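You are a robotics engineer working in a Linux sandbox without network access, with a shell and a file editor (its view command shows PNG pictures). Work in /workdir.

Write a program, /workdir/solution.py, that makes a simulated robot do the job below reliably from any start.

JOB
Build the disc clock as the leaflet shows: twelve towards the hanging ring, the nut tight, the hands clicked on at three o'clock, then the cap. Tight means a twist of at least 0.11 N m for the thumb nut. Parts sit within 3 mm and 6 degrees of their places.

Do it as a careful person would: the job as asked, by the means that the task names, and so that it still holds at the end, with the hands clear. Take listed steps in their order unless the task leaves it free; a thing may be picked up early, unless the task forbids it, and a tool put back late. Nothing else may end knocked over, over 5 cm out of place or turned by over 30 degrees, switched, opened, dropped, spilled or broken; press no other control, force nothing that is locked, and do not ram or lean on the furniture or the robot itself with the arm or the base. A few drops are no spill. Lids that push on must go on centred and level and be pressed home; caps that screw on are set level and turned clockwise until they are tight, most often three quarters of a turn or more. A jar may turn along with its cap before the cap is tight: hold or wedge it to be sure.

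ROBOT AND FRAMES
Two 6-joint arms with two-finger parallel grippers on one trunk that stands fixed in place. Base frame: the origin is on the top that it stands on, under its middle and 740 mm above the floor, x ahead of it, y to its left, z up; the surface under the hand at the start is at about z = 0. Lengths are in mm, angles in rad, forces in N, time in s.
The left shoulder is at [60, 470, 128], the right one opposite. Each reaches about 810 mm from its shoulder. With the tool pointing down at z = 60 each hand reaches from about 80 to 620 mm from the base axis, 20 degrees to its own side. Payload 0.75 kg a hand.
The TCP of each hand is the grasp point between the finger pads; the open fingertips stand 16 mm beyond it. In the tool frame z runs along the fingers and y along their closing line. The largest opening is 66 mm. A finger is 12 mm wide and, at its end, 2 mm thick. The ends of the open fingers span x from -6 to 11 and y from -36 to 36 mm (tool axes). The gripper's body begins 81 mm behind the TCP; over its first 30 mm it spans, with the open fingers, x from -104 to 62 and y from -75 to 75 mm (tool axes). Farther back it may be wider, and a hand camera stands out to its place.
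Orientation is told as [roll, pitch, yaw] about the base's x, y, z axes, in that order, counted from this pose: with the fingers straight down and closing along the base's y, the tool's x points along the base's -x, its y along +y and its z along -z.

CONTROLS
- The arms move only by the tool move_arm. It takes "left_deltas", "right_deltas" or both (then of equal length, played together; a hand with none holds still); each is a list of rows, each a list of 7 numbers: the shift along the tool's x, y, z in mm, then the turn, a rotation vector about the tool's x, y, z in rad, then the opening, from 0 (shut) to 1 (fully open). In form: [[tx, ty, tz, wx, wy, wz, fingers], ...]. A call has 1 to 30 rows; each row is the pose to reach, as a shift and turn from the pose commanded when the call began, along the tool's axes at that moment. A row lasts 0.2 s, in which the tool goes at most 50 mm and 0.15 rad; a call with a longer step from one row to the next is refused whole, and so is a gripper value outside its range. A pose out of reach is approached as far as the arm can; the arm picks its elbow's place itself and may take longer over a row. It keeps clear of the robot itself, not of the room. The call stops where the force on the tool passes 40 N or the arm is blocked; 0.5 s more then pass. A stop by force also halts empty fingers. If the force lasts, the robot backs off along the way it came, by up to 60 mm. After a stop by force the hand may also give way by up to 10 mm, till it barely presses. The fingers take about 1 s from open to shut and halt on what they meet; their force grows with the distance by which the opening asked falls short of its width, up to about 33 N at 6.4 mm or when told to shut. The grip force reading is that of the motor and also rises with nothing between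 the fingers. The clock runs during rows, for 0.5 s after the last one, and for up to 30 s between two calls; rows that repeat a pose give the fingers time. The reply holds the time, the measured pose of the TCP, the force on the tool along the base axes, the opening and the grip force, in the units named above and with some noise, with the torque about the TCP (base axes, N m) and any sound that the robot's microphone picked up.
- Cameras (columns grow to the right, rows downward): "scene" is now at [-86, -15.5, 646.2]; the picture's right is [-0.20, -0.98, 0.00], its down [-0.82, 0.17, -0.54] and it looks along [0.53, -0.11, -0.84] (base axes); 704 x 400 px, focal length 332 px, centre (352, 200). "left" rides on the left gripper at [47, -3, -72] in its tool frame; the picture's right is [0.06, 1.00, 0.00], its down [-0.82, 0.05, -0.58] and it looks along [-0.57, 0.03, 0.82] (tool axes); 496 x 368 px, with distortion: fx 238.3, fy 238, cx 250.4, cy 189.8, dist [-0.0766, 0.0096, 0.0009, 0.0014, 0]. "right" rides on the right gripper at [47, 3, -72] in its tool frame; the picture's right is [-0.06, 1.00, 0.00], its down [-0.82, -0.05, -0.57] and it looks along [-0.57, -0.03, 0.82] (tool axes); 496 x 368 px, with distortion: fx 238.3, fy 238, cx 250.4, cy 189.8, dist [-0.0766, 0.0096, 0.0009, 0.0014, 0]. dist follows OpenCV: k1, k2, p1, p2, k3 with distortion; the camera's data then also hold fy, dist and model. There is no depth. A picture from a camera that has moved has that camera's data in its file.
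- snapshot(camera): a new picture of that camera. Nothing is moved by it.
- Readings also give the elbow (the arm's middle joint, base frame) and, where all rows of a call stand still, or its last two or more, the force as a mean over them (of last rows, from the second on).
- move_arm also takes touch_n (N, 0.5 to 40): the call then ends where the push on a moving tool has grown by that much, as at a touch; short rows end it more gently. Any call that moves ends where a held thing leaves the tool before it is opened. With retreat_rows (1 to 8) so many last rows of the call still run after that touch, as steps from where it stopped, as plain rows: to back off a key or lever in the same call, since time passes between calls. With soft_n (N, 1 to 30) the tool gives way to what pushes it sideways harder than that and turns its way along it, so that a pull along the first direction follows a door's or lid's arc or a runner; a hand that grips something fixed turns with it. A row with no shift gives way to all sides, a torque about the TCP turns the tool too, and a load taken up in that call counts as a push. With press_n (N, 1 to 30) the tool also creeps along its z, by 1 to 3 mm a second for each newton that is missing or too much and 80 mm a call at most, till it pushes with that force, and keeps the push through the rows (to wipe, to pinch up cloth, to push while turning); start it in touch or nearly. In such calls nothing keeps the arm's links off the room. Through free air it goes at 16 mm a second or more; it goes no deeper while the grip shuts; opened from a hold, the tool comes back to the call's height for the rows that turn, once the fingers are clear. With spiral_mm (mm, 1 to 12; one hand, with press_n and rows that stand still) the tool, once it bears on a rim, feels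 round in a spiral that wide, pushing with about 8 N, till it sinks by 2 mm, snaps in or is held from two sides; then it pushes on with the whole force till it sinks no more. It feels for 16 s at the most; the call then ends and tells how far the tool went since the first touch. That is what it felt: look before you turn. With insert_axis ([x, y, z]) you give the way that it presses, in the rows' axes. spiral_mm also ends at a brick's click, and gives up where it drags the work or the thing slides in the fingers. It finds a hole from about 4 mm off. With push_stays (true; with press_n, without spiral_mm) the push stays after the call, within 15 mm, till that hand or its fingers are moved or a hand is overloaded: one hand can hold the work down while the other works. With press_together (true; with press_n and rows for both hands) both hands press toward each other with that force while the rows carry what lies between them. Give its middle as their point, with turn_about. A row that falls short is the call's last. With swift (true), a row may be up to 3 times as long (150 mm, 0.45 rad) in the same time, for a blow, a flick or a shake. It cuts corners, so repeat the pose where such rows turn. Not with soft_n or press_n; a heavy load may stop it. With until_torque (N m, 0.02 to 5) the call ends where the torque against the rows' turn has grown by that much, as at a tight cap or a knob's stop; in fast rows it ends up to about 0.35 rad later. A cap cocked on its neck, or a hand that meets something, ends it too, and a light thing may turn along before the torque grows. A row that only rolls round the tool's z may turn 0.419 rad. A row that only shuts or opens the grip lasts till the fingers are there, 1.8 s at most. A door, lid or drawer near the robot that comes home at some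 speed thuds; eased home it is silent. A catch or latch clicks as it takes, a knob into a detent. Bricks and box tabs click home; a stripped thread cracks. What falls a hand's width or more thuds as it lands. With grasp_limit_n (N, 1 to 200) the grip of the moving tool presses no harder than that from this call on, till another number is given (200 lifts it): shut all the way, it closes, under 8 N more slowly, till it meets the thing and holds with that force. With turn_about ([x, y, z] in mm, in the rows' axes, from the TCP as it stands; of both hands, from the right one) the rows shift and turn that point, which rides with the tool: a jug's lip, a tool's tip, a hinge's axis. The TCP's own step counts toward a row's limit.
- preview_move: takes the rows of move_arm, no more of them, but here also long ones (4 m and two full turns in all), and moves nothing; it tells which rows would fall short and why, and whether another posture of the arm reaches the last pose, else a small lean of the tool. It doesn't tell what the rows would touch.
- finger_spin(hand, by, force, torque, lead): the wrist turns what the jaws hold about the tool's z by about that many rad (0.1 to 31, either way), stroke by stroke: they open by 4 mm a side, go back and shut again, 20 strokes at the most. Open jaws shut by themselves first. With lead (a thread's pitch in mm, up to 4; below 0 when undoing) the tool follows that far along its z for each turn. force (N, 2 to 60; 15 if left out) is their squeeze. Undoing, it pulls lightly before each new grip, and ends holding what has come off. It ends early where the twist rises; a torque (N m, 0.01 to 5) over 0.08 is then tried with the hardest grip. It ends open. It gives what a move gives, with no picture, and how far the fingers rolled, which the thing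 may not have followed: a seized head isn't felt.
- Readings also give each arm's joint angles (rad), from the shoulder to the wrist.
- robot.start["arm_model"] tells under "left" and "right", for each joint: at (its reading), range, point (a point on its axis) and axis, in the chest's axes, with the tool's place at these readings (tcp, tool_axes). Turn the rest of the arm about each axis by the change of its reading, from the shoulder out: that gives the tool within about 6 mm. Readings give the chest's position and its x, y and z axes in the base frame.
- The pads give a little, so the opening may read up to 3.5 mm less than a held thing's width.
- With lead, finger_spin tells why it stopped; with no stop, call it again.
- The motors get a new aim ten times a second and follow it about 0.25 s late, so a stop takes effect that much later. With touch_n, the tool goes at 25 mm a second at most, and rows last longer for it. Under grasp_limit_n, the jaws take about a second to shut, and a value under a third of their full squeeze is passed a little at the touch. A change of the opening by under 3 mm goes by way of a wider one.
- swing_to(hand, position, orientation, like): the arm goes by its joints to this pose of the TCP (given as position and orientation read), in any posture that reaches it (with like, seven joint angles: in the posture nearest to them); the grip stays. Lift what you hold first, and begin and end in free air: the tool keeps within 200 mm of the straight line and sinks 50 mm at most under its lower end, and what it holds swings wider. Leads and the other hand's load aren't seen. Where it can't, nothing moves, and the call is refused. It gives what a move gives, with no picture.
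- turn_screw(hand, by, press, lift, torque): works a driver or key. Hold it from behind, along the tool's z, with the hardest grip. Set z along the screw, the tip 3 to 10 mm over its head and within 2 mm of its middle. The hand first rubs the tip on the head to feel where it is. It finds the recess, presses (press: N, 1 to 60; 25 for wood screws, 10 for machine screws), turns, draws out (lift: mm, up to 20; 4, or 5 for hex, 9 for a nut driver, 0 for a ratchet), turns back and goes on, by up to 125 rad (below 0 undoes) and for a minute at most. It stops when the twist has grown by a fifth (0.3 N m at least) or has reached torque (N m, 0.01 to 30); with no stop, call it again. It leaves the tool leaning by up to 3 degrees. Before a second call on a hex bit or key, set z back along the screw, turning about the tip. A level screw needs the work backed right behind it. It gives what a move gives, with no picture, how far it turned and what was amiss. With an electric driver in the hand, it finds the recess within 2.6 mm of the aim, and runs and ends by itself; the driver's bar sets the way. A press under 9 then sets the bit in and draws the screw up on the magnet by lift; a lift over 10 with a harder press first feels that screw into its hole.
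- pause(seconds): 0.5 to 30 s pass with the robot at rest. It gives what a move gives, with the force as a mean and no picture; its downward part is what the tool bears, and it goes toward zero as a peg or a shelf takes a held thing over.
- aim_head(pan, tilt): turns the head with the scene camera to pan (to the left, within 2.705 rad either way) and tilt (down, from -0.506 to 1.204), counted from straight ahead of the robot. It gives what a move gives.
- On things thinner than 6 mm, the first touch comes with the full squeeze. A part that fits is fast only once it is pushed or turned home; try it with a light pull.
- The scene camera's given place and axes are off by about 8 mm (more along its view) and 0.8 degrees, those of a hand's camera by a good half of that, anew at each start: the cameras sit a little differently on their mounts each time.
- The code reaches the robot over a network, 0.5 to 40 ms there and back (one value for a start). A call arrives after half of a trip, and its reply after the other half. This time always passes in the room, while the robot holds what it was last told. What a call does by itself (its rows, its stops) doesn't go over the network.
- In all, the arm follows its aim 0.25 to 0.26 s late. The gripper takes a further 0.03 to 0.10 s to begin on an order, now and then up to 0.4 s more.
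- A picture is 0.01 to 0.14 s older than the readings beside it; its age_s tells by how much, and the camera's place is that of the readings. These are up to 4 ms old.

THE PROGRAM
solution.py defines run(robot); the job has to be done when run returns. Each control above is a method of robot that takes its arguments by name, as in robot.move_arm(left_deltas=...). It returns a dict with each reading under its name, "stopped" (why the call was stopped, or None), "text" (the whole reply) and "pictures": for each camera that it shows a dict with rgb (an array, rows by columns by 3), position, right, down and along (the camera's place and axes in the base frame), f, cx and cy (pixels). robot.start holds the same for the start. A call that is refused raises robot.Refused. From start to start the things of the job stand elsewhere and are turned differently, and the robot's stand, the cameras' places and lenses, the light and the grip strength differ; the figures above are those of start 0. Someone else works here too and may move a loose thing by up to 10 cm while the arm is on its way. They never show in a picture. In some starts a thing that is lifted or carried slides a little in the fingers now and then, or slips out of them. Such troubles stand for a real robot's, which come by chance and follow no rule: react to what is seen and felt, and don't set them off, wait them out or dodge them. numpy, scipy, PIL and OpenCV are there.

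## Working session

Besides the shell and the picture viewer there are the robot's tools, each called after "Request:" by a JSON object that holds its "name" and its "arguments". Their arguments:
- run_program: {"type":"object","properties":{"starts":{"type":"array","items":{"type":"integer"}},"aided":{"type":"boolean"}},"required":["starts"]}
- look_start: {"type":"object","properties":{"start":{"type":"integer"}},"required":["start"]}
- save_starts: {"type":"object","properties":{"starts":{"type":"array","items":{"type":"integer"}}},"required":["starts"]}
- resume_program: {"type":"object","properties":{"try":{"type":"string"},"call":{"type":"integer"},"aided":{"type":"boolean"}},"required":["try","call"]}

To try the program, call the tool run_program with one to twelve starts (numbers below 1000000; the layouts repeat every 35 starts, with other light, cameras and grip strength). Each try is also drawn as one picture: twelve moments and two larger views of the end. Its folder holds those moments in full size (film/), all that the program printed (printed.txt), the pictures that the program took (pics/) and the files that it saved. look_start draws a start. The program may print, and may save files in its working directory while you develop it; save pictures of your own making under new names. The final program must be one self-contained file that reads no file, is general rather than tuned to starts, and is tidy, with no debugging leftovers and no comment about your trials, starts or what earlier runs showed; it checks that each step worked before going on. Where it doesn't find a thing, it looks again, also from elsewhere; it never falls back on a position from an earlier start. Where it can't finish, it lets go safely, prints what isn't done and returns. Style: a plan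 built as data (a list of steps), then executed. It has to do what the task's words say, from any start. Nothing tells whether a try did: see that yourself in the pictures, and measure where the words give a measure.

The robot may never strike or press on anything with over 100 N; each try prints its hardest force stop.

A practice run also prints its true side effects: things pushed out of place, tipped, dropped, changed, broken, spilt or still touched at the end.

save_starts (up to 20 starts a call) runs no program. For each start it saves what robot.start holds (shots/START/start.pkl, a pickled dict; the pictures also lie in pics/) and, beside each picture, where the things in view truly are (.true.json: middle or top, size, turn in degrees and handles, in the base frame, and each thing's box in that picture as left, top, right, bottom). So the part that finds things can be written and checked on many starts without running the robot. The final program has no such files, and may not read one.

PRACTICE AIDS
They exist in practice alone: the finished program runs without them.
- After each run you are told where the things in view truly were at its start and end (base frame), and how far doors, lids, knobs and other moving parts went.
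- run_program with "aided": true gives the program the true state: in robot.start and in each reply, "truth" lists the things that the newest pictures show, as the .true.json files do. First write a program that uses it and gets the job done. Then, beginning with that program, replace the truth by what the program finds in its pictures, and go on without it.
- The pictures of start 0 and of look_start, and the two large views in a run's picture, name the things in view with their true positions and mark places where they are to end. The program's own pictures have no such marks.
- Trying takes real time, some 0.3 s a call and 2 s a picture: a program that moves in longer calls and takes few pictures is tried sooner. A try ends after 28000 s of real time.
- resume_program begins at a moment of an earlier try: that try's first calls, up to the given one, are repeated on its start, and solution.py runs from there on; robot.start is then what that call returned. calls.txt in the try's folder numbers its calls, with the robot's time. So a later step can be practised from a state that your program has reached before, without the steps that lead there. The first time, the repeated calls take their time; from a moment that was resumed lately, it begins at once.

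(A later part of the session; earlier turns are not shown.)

Request:
{"name": "run_program", "arguments": {"starts": [8,1,26], "aided": true}}

```text
start 8: the program ran to its end; ended at 193 s after 99 calls; force stops 0; side effects: none; picture: runs/022_start8/film.png
truly, at the start (base frame, mm): clock plaque middle [181.0, 34.0, 10.0], turned -84.0 degrees; rubber spacer middle [367.0, -266.0, 5.0], turned 79.0 degrees; painted dial middle [139.0, 235.0, 35.0], turned -38.0 degrees; brass washer middle [273.0, -260.0, 18.0], turned -90.0 degrees; clock movement middle [281.0, -113.0, 40.0], turned -108.0 degrees; thumb nut middle [188.0, -267.0, 14.0], turned 28.0 degrees; hour hand middle [138.0, -194.0, 21.0], turned -90.0 degrees; minute hand middle [147.0, -125.0, 21.0], turned -90.0 degrees; centre cap middle [203.0, -161.0, 15.0], turned -122.0 degrees; clock leaflet middle [438.0, 40.0, 133.0], turned -90.0 degrees; clock parts board middle [198.0, -185.0, 12.0], turned -90.0 degrees; dial rest middle [139.0, 235.0, 18.0], turned -63.0 degrees
truly, at the end (base frame, mm): clock plaque middle [180.0, 33.0, 10.0], turned -84.0 degrees; rubber spacer middle [172.0, 31.0, 34.0], turned 158.0 degrees; painted dial middle [139.0, 235.0, 35.0], turned -38.0 degrees; brass washer middle [273.0, -260.0, 18.0], turned -90.0 degrees; clock movement middle [171.0, 32.0, 43.0], turned -174.0 degrees; thumb nut middle [188.0, -267.0, 14.0], turned 28.0 degrees; hour hand middle [138.0, -194.0, 21.0], turned -90.0 degrees; minute hand middle [147.0, -125.0, 21.0], turned -90.0 degrees; centre cap middle [203.0, -161.0, 15.0], turned -122.0 degrees; clock parts board middle [198.0, -185.0, 12.0], turned -90.0 degrees; dial rest middle [139.0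, 235.0, 18.0], turned -63.0 degrees; clock leaflet middle [438.0, 40.0, 133.0], turned -90.0 degrees
OK 0@0 1@4 2@12 3@14 4@23 5@23 6@50 end@99
real 381 cpu 7

start 1: the program ran to its end; ended at 196 s after 81 calls; force stops 0; side effects: ck plaque is still touched; ck works is still touched; picture: runs/022_start1/film.png
truly, at the start (base frame, mm): clock plaque middle [161.0, 51.0, 10.0], turned -179.0 degrees; rubber spacer middle [81.0, -215.0, 10.0], turned -131.0 degrees; painted dial middle [174.0, 235.0, 35.0], turned -80.0 degrees; brass washer middle [273.0, -260.0, 18.0], turned -90.0 degrees; clock movement middle [386.0, -234.0, 31.0], turned -112.0 degrees; thumb nut middle [191.0, -286.0, 14.0], turned 46.0 degrees; hour hand middle [138.0, -194.0, 21.0], turned -90.0 degrees; minute hand middle [147.0, -125.0, 21.0], turned -90.0 degrees; centre cap middle [282.0, -167.0, 15.0], turned 162.0 degrees; clock leaflet middle [433.0, 48.0, 133.0], turned -92.0 degrees; dial rest middle [174.0, 235.0, 18.0], turned -105.0 degrees; clock parts board middle [198.0, -185.0, 12.0], turned -90.0 degrees
truly, at the end (base frame, mm): clock plaque middle [160.0, 49.0, 10.0], turned -179.0 degrees; rubber spacer middle [81.0, -215.0, 10.0], turned -131.0 degrees; painted dial middle [174.0, 235.0, 35.0], turned -80.0 degrees; clock movement middle [160.0, 59.0, 44.0], turned 91.0 degrees; thumb nut middle [191.0, -286.0, 14.0], turned 46.0 degrees; hour hand middle [138.0, -194.0, 21.0], turned -90.0 degrees; minute hand middle [147.0, -125.0, 21.0], turned -90.0 degrees; dial rest middle [174.0, 235.0, 18.0], turned -105.0 degrees; clock parts board middle [198.0, -185.0, 12.0], turned -90.0 degrees; clock leaflet middle [433.0, 48.0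, 133.0], turned -92.0 degrees
FAIL Trouble('the movement does not go on') 0@0 1@4 2@12 3@14 4@23 5@23 81
real 401 cpu 6

start 26: the program ran to its end; ended at 216 s after 102 calls; force stops 0; side effects: none; picture: runs/022_start26/film.png
truly, at the start (base frame, mm): clock plaque middle [218.0, 109.0, 10.0], turned -174.0 degrees; rubber spacer middle [336.0, -201.0, 5.0], turned -32.0 degrees; painted dial middle [192.0, 321.0, 35.0], turned -53.0 degrees; brass washer middle [273.0, -210.0, 18.0], turned -90.0 degrees; clock movement middle [289.0, -111.0, 40.0], turned 84.0 degrees; thumb nut middle [213.0, -210.0, 14.0], turned -90.0 degrees; hour hand middle [138.0, -144.0, 21.0], turned -90.0 degrees; minute hand middle [147.0, -75.0, 21.0], turned -90.0 degrees; clock leaflet middle [444.0, 62.0, 133.0], turned -87.0 degrees; clock parts board middle [198.0, -135.0, 12.0], turned -90.0 degrees; dial rest middle [192.0, 321.0, 18.0], turned -78.0 degrees
truly, at the end (base frame, mm): clock plaque middle [211.0, 65.0, 10.0], turned -173.0 degrees; rubber spacer middle [210.0, 75.0, 34.0], turned -136.0 degrees; painted dial middle [192.0, 321.0, 35.0], turned -53.0 degrees; brass washer middle [273.0, -210.0, 18.0], turned -90.0 degrees; clock movement middle [209.0, 74.0, 43.0], turned 7.0 degrees; thumb nut middle [213.0, -210.0, 14.0], turned -90.0 degrees; hour hand middle [138.0, -144.0, 21.0], turned -90.0 degrees; minute hand middle [147.0, -75.0, 21.0], turned -90.0 degrees; centre cap middle [178.0, -182.0, 15.0], turned -123.0 degrees; clock parts board middle [198.0, -135.0, 12.0], turned -90.0 degrees; clock leaflet middle [444.0, 62.0, 133.0], turned -87.0 degrees; dial rest middle [192.0, 321.0, 18.0], turned -78.0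 degrees
OK 0@0 1@4 2@12 3@21 4@30 5@30 6@59 end@102
real 422 cpu 8
```

```bash
cd /workdir; wc -l src/*.py; ls runs | tail -20
```

```text
  146 src/a_geometry.py
  338 src/b_picture.py
  218 src/c_survey.py
  159 src/d_arm.py
   83 src/e_parts.py
  138 src/f_room.py
  443 src/g_builder.py
   36 src/h_plan.py
 1561 total
008_start5
009_start2
009_start5
010_start20
010_start3
010_start8
011_start8
012_start8
013_start8
014_start8
015_start8
016_start8
017_start8
018_start8
019_start8
020_start8
021_start8
022_start1
022_start26
022_start8
```

```bash
cd /workdir; cat src/a_geometry.py src/b_picture.py
```

```text
"""Builds the disc clock with a two-armed robot.

The head camera tells roughly where things lie. The hand cameras fit outlines to
their pictures, which locates each part and at the same time calibrates the arms
against the plaque and the parts board. PLAN, at the end, lists the steps.
Lengths are in mm and angles in rad. A frame is a 4 x 4 matrix.
"""
from dataclasses import dataclass
from functools import cached_property

import cv2
import numpy as np
from scipy.spatial.transform import Rotation

DEG = np.pi / 180
UP = np.array([0.0, 0.0, 1.0])
FINGERS_DOWN = np.diag([-1.0, 1.0, -1.0])


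class Trouble(Exception):
    """Something did not work out; the text says what."""


# ---------------------------------------------------------------- geometry

def turn(vector):
    return cv2.Rodrigues(np.asarray(vector, float))[0]


def turn_vector(matrix):
    return Rotation.from_matrix(matrix).as_rotvec()


def frame(position=(0, 0, 0), rotation=np.eye(3)):
    result = np.eye(4)
    result[:3, :3], result[:3, 3] = rotation, position
    return result


def level_frame(position, yaw=0.0):
    return frame(position, turn(UP * yaw))


def tool_frame(position, yaw):
    """The frame of a tool that points straight down."""
    return frame(position, turn(UP * yaw) @ FINGERS_DOWN)


def inverse(a):
    return frame(-a[:3, :3].T @ a[:3, 3], a[:3, :3].T)


def placed(a, points):
    return np.asarray(points, float) @ a[:3, :3].T + a[:3, 3]


def shifted(a, shift):
    return frame(a[:3, 3] + shift, a[:3, :3])


def raised(a, height):
    """Frame a, lifted to this height if it is lower."""
    return shifted(a, UP * max(0.0, height - a[2, 3]))


def turned(a, angle):
    """Frame a, turned about its own z axis."""
    return a @ level_frame((0, 0, 0), angle)


def nudged(a, step):
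    """Frame a, shifted by step[:3] and turned about its origin by step[3:]."""
    return frame(a[:3, 3] + step[:3], turn(step[3:]) @ a[:3, :3])


def difference(a, b):
    """The step that nudges frame a onto frame b."""
    return np.r_[b[:3, 3] - a[:3, 3], turn_vector(b[:3, :3] @ a[:3, :3].T)]


def length(vector):
    return float(np.linalg.norm(vector))


def apart(points, spot):
    """The distance from spot, seen from above."""
    return np.linalg.norm(np.asarray(points)[..., :2] - spot[:2], axis=-1)


def unit(vectors):
    vectors = np.asarray(vectors, float)
    return vectors / np.maximum(np.linalg.norm(vectors, axis=-1, keepdims=True), 1e-9)


def wrapped(angle, period=2 * np.pi):
    return (angle + period / 2) % period - period / 2


def heading(a):
    """The direction of the frame's x axis, seen from above."""
    return float(np.arctan2(a[1, 0], a[0, 0]))


def tool_yaw(a):
    return float(np.arctan2(-a[1, 0], -a[0, 0]))


def lean(a):
    """The angle between the frame's z axis and the vertical."""
    return float(np.arccos(min(1.0, abs(a[2, 2]))))


def bearing(angle):
    return np.array([np.cos(angle), np.sin(angle), 0.0])


def circle(radius, count, centre=(0, 0), gap=0.0):
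    """Points and outward normals of a circle, less a gap of that angle to each side of the x axis."""
    angles = gap + (np.arange(count) + 0.5) * 2 * (np.pi - gap) / count
    normals = np.c_[np.cos(angles), np.sin(angles)]
    return centre + radius * normals, normals


def blade(along, half_widths, spacing):
    """Points and outward normals of both sides of a shape that lies along the x axis."""
    x = np.arange(along[0] + 1.5, along[-1] - 2.5, spacing)
    y = np.interp(x, along, half_widths)
    normals = unit(np.c_[-np.gradient(y, x), np.ones_like(x)])
    return np.r_[np.c_[x, y], np.c_[x, -y]], np.r_[normals, normals * [1, -1]]


def square(half, corner, spacing):
    """Points and outward normals of a square with round corners."""
    count = round(2 * (half - corner) / spacing)
    along = ((np.arange(count) + 0.5) / count * 2 - 1) * (half - corner)
    count = max(1, round(corner * np.pi / 2 / spacing))
    angles = (np.arange(count) + 0.5) / count * np.pi / 2
    arc = np.c_[np.cos(angles), np.sin(angles)]
    points = np.r_[np.c_[np.full_like(along, half), along], half - corner + corner * arc]
    normals = np.r_[np.tile([1.0, 0.0], (len(along), 1)), arc]
    quarters = [turn(UP * k * np.pi / 2)[:2, :2] for k in range(4)]
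    return np.vstack([points @ q.T for q in quarters]), np.vstack([normals @ q.T for q in quarters])


def at_height(points, height):
    return np.c_[points, np.broadcast_to(height, len(points))]


# ---------------------------------------------------------------- pictures

FINGER_END = 16.0                    # how far the fingertips stand beyond the TCP
FINGER_FRONT, FINGER_BACK = 8.45, -1.5   # the ends of a fingertip along the tool's x


def brightness(colours):
    return np.log(colours.mean(-1) + 8)


def darkness(colours):
    return -brightness(colours)


def purpleness(colours):
    return ((colours[..., 0] + colours[..., 2]) / 2 - colours[..., 1]) / (colours.mean(-1) + 10)


def warmth(colours):
    return (colours[..., 0] - colours[..., 2]) / (colours.mean(-1) + 10)


def coolness(colours):
    return -warmth(colours)


def paleness(colours):
    return np.log(colours.min(-1) + 15)


def yellowness(colours):
    return (colours[..., 1] - colours[..., 2]) / (colours.mean(-1) + 25)


def redness(colours):
    return (colours[..., 0] - colours[..., 1] - np.abs(colours[..., 1] - colours[..., 2])) / (colours.mean(-1) + 25)


class Picture:
    """A camera's picture with its lens. Its true frame, camera, is set by the survey."""

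    def __init__(self, name, data, width=None):
        self.name, self.width = name, width
        self.rgb = np.asarray(data["rgb"], np.float32)
        self.focal = np.array([data["f"], data.get("fy", data["f"])])
        self.centre = np.array([data["cx"], data["cy"]])
        self.distortion = np.array(data.get("dist", np.zeros(5)), float)
        axes = np.c_[data["right"], data["down"], data["along"]]
        self.read = frame(data["position"], Rotation.from_matrix(axes).as_matrix())
        self.camera = self.read
        self.tool = None
        self.clear = np.zeros(self.rgb.shape[:2], np.uint8)
        self.clear[3:-3, 3:-3] = 1

    def pixels(self, points):
        """Where points, given in the camera's frame, show in the picture."""
        depth = np.maximum(points[..., 2], 1e-3)
        x, y = points[..., 0] / depth, points[..., 1] / depth
        r2 = np.minimum(x * x + y * y, 2.6)
        k1, k2, p1, p2, k3 = self.distortion
        gain = 1 + r2 * (k1 + r2 * (k2 + r2 * k3))
        bent = np.stack([x * gain + 2 * p1 * x * y + p2 * (r2 + 2 * x * x),
                         y * gain + p1 * (r2 + 2 * y * y) + 2 * p2 * x * y], -1)
        return np.clip(bent * self.focal + self.centre, -2e4, 2e4)

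    def project(self, points):
        """Where points, given in the base frame, show in the picture."""
        return self.pixels(placed(inverse(self.camera), points))

    def colours(self, pixels):
        pixels = np.asarray(pixels, np.float32)
        grid = pixels if pixels.ndim == 3 else pixels[None]
        found = cv2.remap(self.rgb, grid, None, cv2.INTER_LINEAR, borderMode=cv2.BORDER_REPLICATE)
        return found if pixels.ndim == 3 else found[0]

    def shows(self, pixels):
        """Which pixels lie in the picture and are not hidden."""
        rows, columns = self.clear.shape
        index = np.rint(pixels).astype(int)
        return self.clear[np.clip(index[..., 1], 0, rows - 1), np.clip(index[..., 0], 0, columns - 1)] > 0

    def hide(self, polygon, margin=2):
        corners = [np.rint(polygon).astype(np.int32)]
        cv2.fillPoly(self.clear, corners, 0)
        cv2.polylines(self.clear, corners, True, 0, 2 * margin + 1)

    def hide_fingers(self, mount):
        """Marks what the fingers and their carriage cover; mount is the camera in the tool's frame."""
        view = inverse(mount)
        for side in (-1, 1):
            front = np.array([FINGER_FRONT, side * self.width / 2, FINGER_END])
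            back = np.array([FINGER_BACK, side * self.width / 2, FINGER_END])
            outer = front + [8.4, side * 20.7, -46.0]
            edge = self.pixels(placed(view, [outer + [0, side * 60, 0], outer, front, back,
                                             back + [-12.4, side * 2.1, -40.0]]))
            far = self.centre[0] + side * 900
            self.hide(np.r_[edge, [[edge[-1, 0], 600], [far, 600], [far, edge[0, 1]]]])

    @cached_property
    def edge_maps(self):
        """For each of twelve directions, from 0 to 1: how clearly the colour changes that way."""
        smooth = cv2.GaussianBlur(np.log(self.rgb + 20), (0, 0), 1.0)
        across, down = (cv2.Sobel(smooth, cv2.CV_32F, *order, scale=1 / 8) for order in ((1, 0), (0, 1)))
        slopes = np.array([np.linalg.norm(across * np.cos(angle) + down * np.sin(angle), axis=-1)
                           for angle in np.arange(12) * 15 * DEG], np.float32)
        return np.maximum(slopes - np.roll(slopes, 6, axis=0), 0) / (slopes + 0.03)

    def clutter(self, points):
        """From 0 to 1: how far edges show at these points. What is hidden counts as doubtful."""
        pixels = self.project(points)
        columns, rows = np.clip(np.rint(pixels).astype(int), 0, np.array(self.clear.shape[::-1]) - 1).T
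        return float(np.mean(np.where(self.shows(pixels), self.edge_maps[:, rows, columns].max(0), 0.35) ** 2))

    def trace(self, pixels, normals, quality, contrast, reach):
        """Follows each outward normal to where quality drops most or, with none, the colour changes most.

        Returns the edge's pixels, to a fraction, and which of them are good.
        """
        steps = np.arange(-reach - 3, reach + 3.01, 0.5)
        line = pixels[:, None] + normals[:, None] * steps[:, None]
        across = np.c_[-normals[:, 1], normals[:, 0]][:, None] * 0.8
        profile = (self.colours(line - across) + self.colours(line) + self.colours(line + across)) / 3
        value = quality(profile) if quality else np.log(profile + 20)
        drop = value[:, 2:-10] - value[:, 10:-2]
        drop = drop + 0.5 * (value[:, 4:-8] - value[:, 8:-4])
        if not quality:
            drop = np.linalg.norm(drop, axis=-1)
        seen = self.shows(line)
        drop[~(seen[:, 2:-10] & seen[:, 10:-2])] = 0
        best = (drop * (1 - 0.3 * (steps[6:-6] / reach) ** 2)).argmax(1)
        each = np.arange(len(pixels))
        window = profile[each[:, None], best[:, None] + np.arange(1, 12)]
        inside, outside = window[:, :2].mean(1), window[:, -2:].mean(1)
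        step = inside - outside
        share = ((window - outside[:, None]) * step[:, None]).sum(-1) / ((step * step).sum(-1)[:, None] + 1e-6)
        share = np.clip(share, -0.2, 1.2)
        offset = (share.sum(1) - (share[:, 0] + share[:, -1]) / 2) / 2 - 2.5
        good = (drop[each, best] > 1.3 * contrast) & (np.abs(offset) < 1.5)
        return pixels + normals * (steps[best + 6] + offset)[:, None], good


class Edge:
    """A stretch of outline: points and outward normals in a thing's own frame."""

    def __init__(self, points, normals, quality, contrast, noise=0.5, tangents=None):
        self.points = np.asarray(points, float).reshape(-1, 3)
        self.normals = np.asarray(normals, float).reshape(-1, 3)
        self.tangents = np.cross(UP, self.normals) if tangents is None else np.asarray(tangents, float)
        self.quality, self.contrast, self.noise = quality, contrast, noise

    def project(self, picture, view):
        """The points that show if view leads from the thing to the camera, their pixels and outward normals."""
        points, axes = placed(view, self.points), view[:3, :3].T
        pixels = picture.pixels(points)
        along = unit(picture.pixels(points + 0.2 * self.tangents @ axes) - pixels)
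        across = np.c_[-along[:, 1], along[:, 0]]
        across *= np.sign(((picture.pixels(points + 0.2 * self.normals @ axes) - pixels) * across).sum(1))[:, None]
        use = picture.shows(pixels) & (points[:, 2] > 20)
        return self.points[use], pixels[use], across[use]

    def find(self, picture, view, reach):
        """Looks for the edge within reach pixels of where view puts it."""
        self.used, self.found, self.across = self.project(picture, view)
        self.expected = len(self.used)
        if self.expected:
            found, good = picture.trace(self.found, self.across, self.quality, self.contrast, reach)
            self.used, self.found, self.across = self.used[good], found[good], self.across[good]

    def misses(self, picture, view):
        return ((picture.pixels(placed(view, self.used)) - self.found) * self.across).sum(1)


class Fit:
    """Adjusts parameters, from a guess and its covariance, until outlines lie on a picture's edges.

    views(x) gives, by name, each thing's frame in the camera's; outline(name, view) gives its edges.
    """

    def __init__(self, picture, views, outline, guess, covariance, reaches):
        x, prior = guess.copy(), np.linalg.inv(covariance)
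        nudges = np.diag(np.sqrt(np.diag(covariance)) * 1e-3)
        for reach in reaches:
            now = views(x)
            self.edges = [(name, edge) for name, view in now.items() for edge in outline(name, view)]
            for name, edge in self.edges:
                edge.find(picture, now[name], reach)
            noise = np.concatenate([np.full(len(edge.used), edge.noise) for _, edge in self.edges])
            start, misses = x.copy(), self.misses(picture, now)
            slopes = np.array([(self.misses(picture, views(x + d)) - misses) / d.sum() for d in nudges]).T
            for width in np.geomspace(reach, max(0.35, reach / 6), 6):
                left = misses + slopes @ (x - start)
                weights = 1 / (1 + (left / width) ** 2) ** 2 / (noise * max(1.0, reach / 3)) ** 2
                information = prior + slopes.T @ (slopes * weights[:, None])
                x = x - np.linalg.solve(information, prior @ (x - guess) + slopes.T @ (weights * left))
        self.x, self.covariance = x, np.linalg.inv(information)
        self.surprise = float((x - guess) @ prior @ (x - guess))
        now = views(x)
        self.hits, self.expected = dict.fromkeys(now, 0), dict.fromkeys(now, 0)
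        for name, edge in self.edges:
            self.hits[name] += int((np.abs(edge.misses(picture, now[name])) < 0.9).sum())
            self.expected[name] += edge.expected

    def misses(self, picture, views):
        return np.concatenate([edge.misses(picture, views[name]) for name, edge in self.edges])

    def share(self, name):
        """The part of a thing's visible outline that was found in place."""
        return self.hits[name] / max(self.expected[name], 1)


class Wall:
    """An upright wall round a shape. Its edge is seen at height near where it faces the camera, else at far."""

    def __init__(self, shape, near, far, quality=None, contrast=0.2, noise=0.6):
        (self.points, self.normals), self.near, self.far = shape, near, far
        self.manner = quality, contrast, noise

    def facing(self, eye):
        return ((eye[..., None, :2] - self.points) * self.normals).sum(-1) > 0

    def edge(self, view):
        near = self.facing(inverse(view)[:3, 3])
        use = ~near if self.near is None else np.ones_like(near)
        heights = np.where(near, self.near or 0.0, self.far)
        return Edge(at_height(self.points, heights)[use], at_height(self.normals, 0)[use], *self.manner)


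class Post:
    """The two flanks of a thin upright cylinder."""

    def __init__(self, radius, foot, top):
        self.radius, self.heights = radius, np.arange(foot, top, 1.0)

    def edge(self, view):
        flank = np.cross(UP, unit(inverse(view)[:3, 3] * [1, 1, 0]))
        normals = np.repeat([flank, -flank], len(self.heights), axis=0)
        points = self.radius * normals + np.tile(self.heights, 2)[:, None] * UP
        return Edge(points, normals, None, 0.2, 0.6, tangents=np.tile(UP, (len(points), 1)))


class Shape:
    """What a thing looks like from close by: walls and posts in its own frame."""

    def __init__(self, *features):
        self.features = features

    def outline(self, view):
        return [feature.edge(view) for feature in self.features]

    def match(self, picture, eye, guesses, reach):
        """Slides the outline of each guess over the picture, by up to reach pixels across and down.

        Returns the frames so found, the best first. They are given like eye, the frame of the camera.
        """
        margin, room, found = max(reach), inverse(eye), []
        maps = np.pad(picture.edge_maps * picture.clear, ((0, 0), (margin, margin), (margin, margin)))
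        for guess in guesses:
            edges = self.outline(room @ guess)
            total = np.zeros((2 * reach[1] + 1, 2 * reach[0] + 1))
            for edge in edges:
                _, pixels, across = edge.project(picture, room @ guess)
                ways = np.rint(np.arctan2(across[:, 1], across[:, 0]) / (15 * DEG)).astype(int) % 12
                for way, (column, row) in zip(ways, np.rint(pixels).astype(int) + margin - reach):
                    total += maps[way, row:row + total.shape[0], column:column + total.shape[1]]
            row, column = np.unravel_index(total.argmax(), total.shape)
            spots = picture.pixels(placed(room, guess[:3, 3] + np.eye(3, k=-1)))
            shift = np.linalg.lstsq((spots[1:] - spots[0]).T, np.subtract([column, row], reach), rcond=1e-3)[0]
            found.append((total.max(), shifted(guess, np.r_[shift, 0])))
        return [guess for _, guess in sorted(found, key=lambda each: -each[0])]

    def fit(self, picture, eye, guesses, reach, doubt, tries=1):
        """Fits the thing's frame from the best matching guesses, with so much doubt in its shift and turn."""
        room, fits = inverse(eye), []
        for guess in self.match(picture, eye, guesses, reach)[:tries]:
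            fit = Fit(picture, lambda x: {"thing": room @ nudged(guess, x)}, lambda name, view: self.outline(view),
                      np.zeros(6), np.diag(np.square(doubt)), (4, 2, 2))
            fit.frame, fit.quality = nudged(guess, fit.x), fit.hits["thing"] / max(fit.expected["thing"], 25)
            fits.append(fit)
        return max(fits, key=lambda fit: fit.quality - 0.003 * fit.surprise)


class Cue:
    """Pairs of spots to both sides of a shape's outline; inside, quality is higher by contrast or more."""

    def __init__(self, shape, heights, gaps, quality, contrast):
        points, normals = shape
        self.sides = [at_height(points + gap * normals, heights) for gap in (-gaps[0], gaps[1])]
        self.quality, self.contrast = quality, contrast

    def sample(self, picture, points):
        pixels = picture.project(points)
        return np.where(picture.shows(pixels), self.quality(picture.colours(pixels)), np.nan)

    def votes(self, inside, outside):
        return np.nan_to_num(np.clip((inside - outside) / self.contrast, -1, 1))


class Probe:
    """Finds a thing roughly by its colours, on a grid of cell mm. It looks the same when turned by period."""

    def __init__(self, cues, cell, period=0.0):
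        self.cues, self.cell = cues, cell
        self.extent = max(np.linalg.norm(side[:, :2], axis=1).max() for cue in cues for side in cue.sides)
        self.yaws = np.linspace(0, period, int(period * self.extent / (2 * cell)) + 1, endpoint=False)

    def score(self, picture, place):
        """From -1 to 1: how well the thing shows at place."""
        return float(np.mean([cue.votes(*(cue.sample(picture, placed(place, side)) for side in cue.sides)).mean()
                              for cue in self.cues]))

    def search(self, picture, area, height, allowed=None, yaws=None, count=1):
        """The best scores and places at this height; area gives the lowest and the highest x and y."""
        pad = int(self.extent / self.cell) + 2
        rows, columns = (np.subtract(area[1], area[0]) / self.cell).astype(int) + 1
        grid = np.stack(np.meshgrid(area[0][0] + self.cell * np.arange(-pad, rows + pad),
                                    area[0][1] + self.cell * np.arange(-pad, columns + pad),
                                    [height], indexing="ij"), -1)[:, :, 0]
        views = {(cue, z): cue.sample(picture, grid + z * UP) for cue in self.cues for z in set(cue.sides[0][:, 2])}
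        best, best_yaw = np.full((rows, columns), -1.0), np.zeros((rows, columns))
        for yaw in self.yaws if yaws is None else yaws:
            total = 0
            for cue in self.cues:
                cells = [pad + np.rint(side @ turn(UP * yaw)[:2].T / self.cell).astype(int) for side in cue.sides]
                total += np.mean([cue.votes(*(views[cue, z][i:i + rows, j:j + columns] for i, j in pair))
                                  for z, *pair in zip(cue.sides[0][:, 2], *cells)], axis=0) / len(self.cues)
            total = cv2.blur(total, (3, 3))
            best_yaw[total > best] = yaw
            best = np.maximum(best, total)
        grid, found = grid[pad:-pad, pad:-pad], []
        if allowed:
            best[~allowed(grid)] = -1
        for _ in range(count):
            cell = np.unravel_index(best.argmax(), best.shape)
            found.append((float(best[cell]), level_frame(grid[cell], best_yaw[cell])))
            best[np.linalg.norm(grid - grid[cell], axis=-1) < self.extent] = -1
        return found
```

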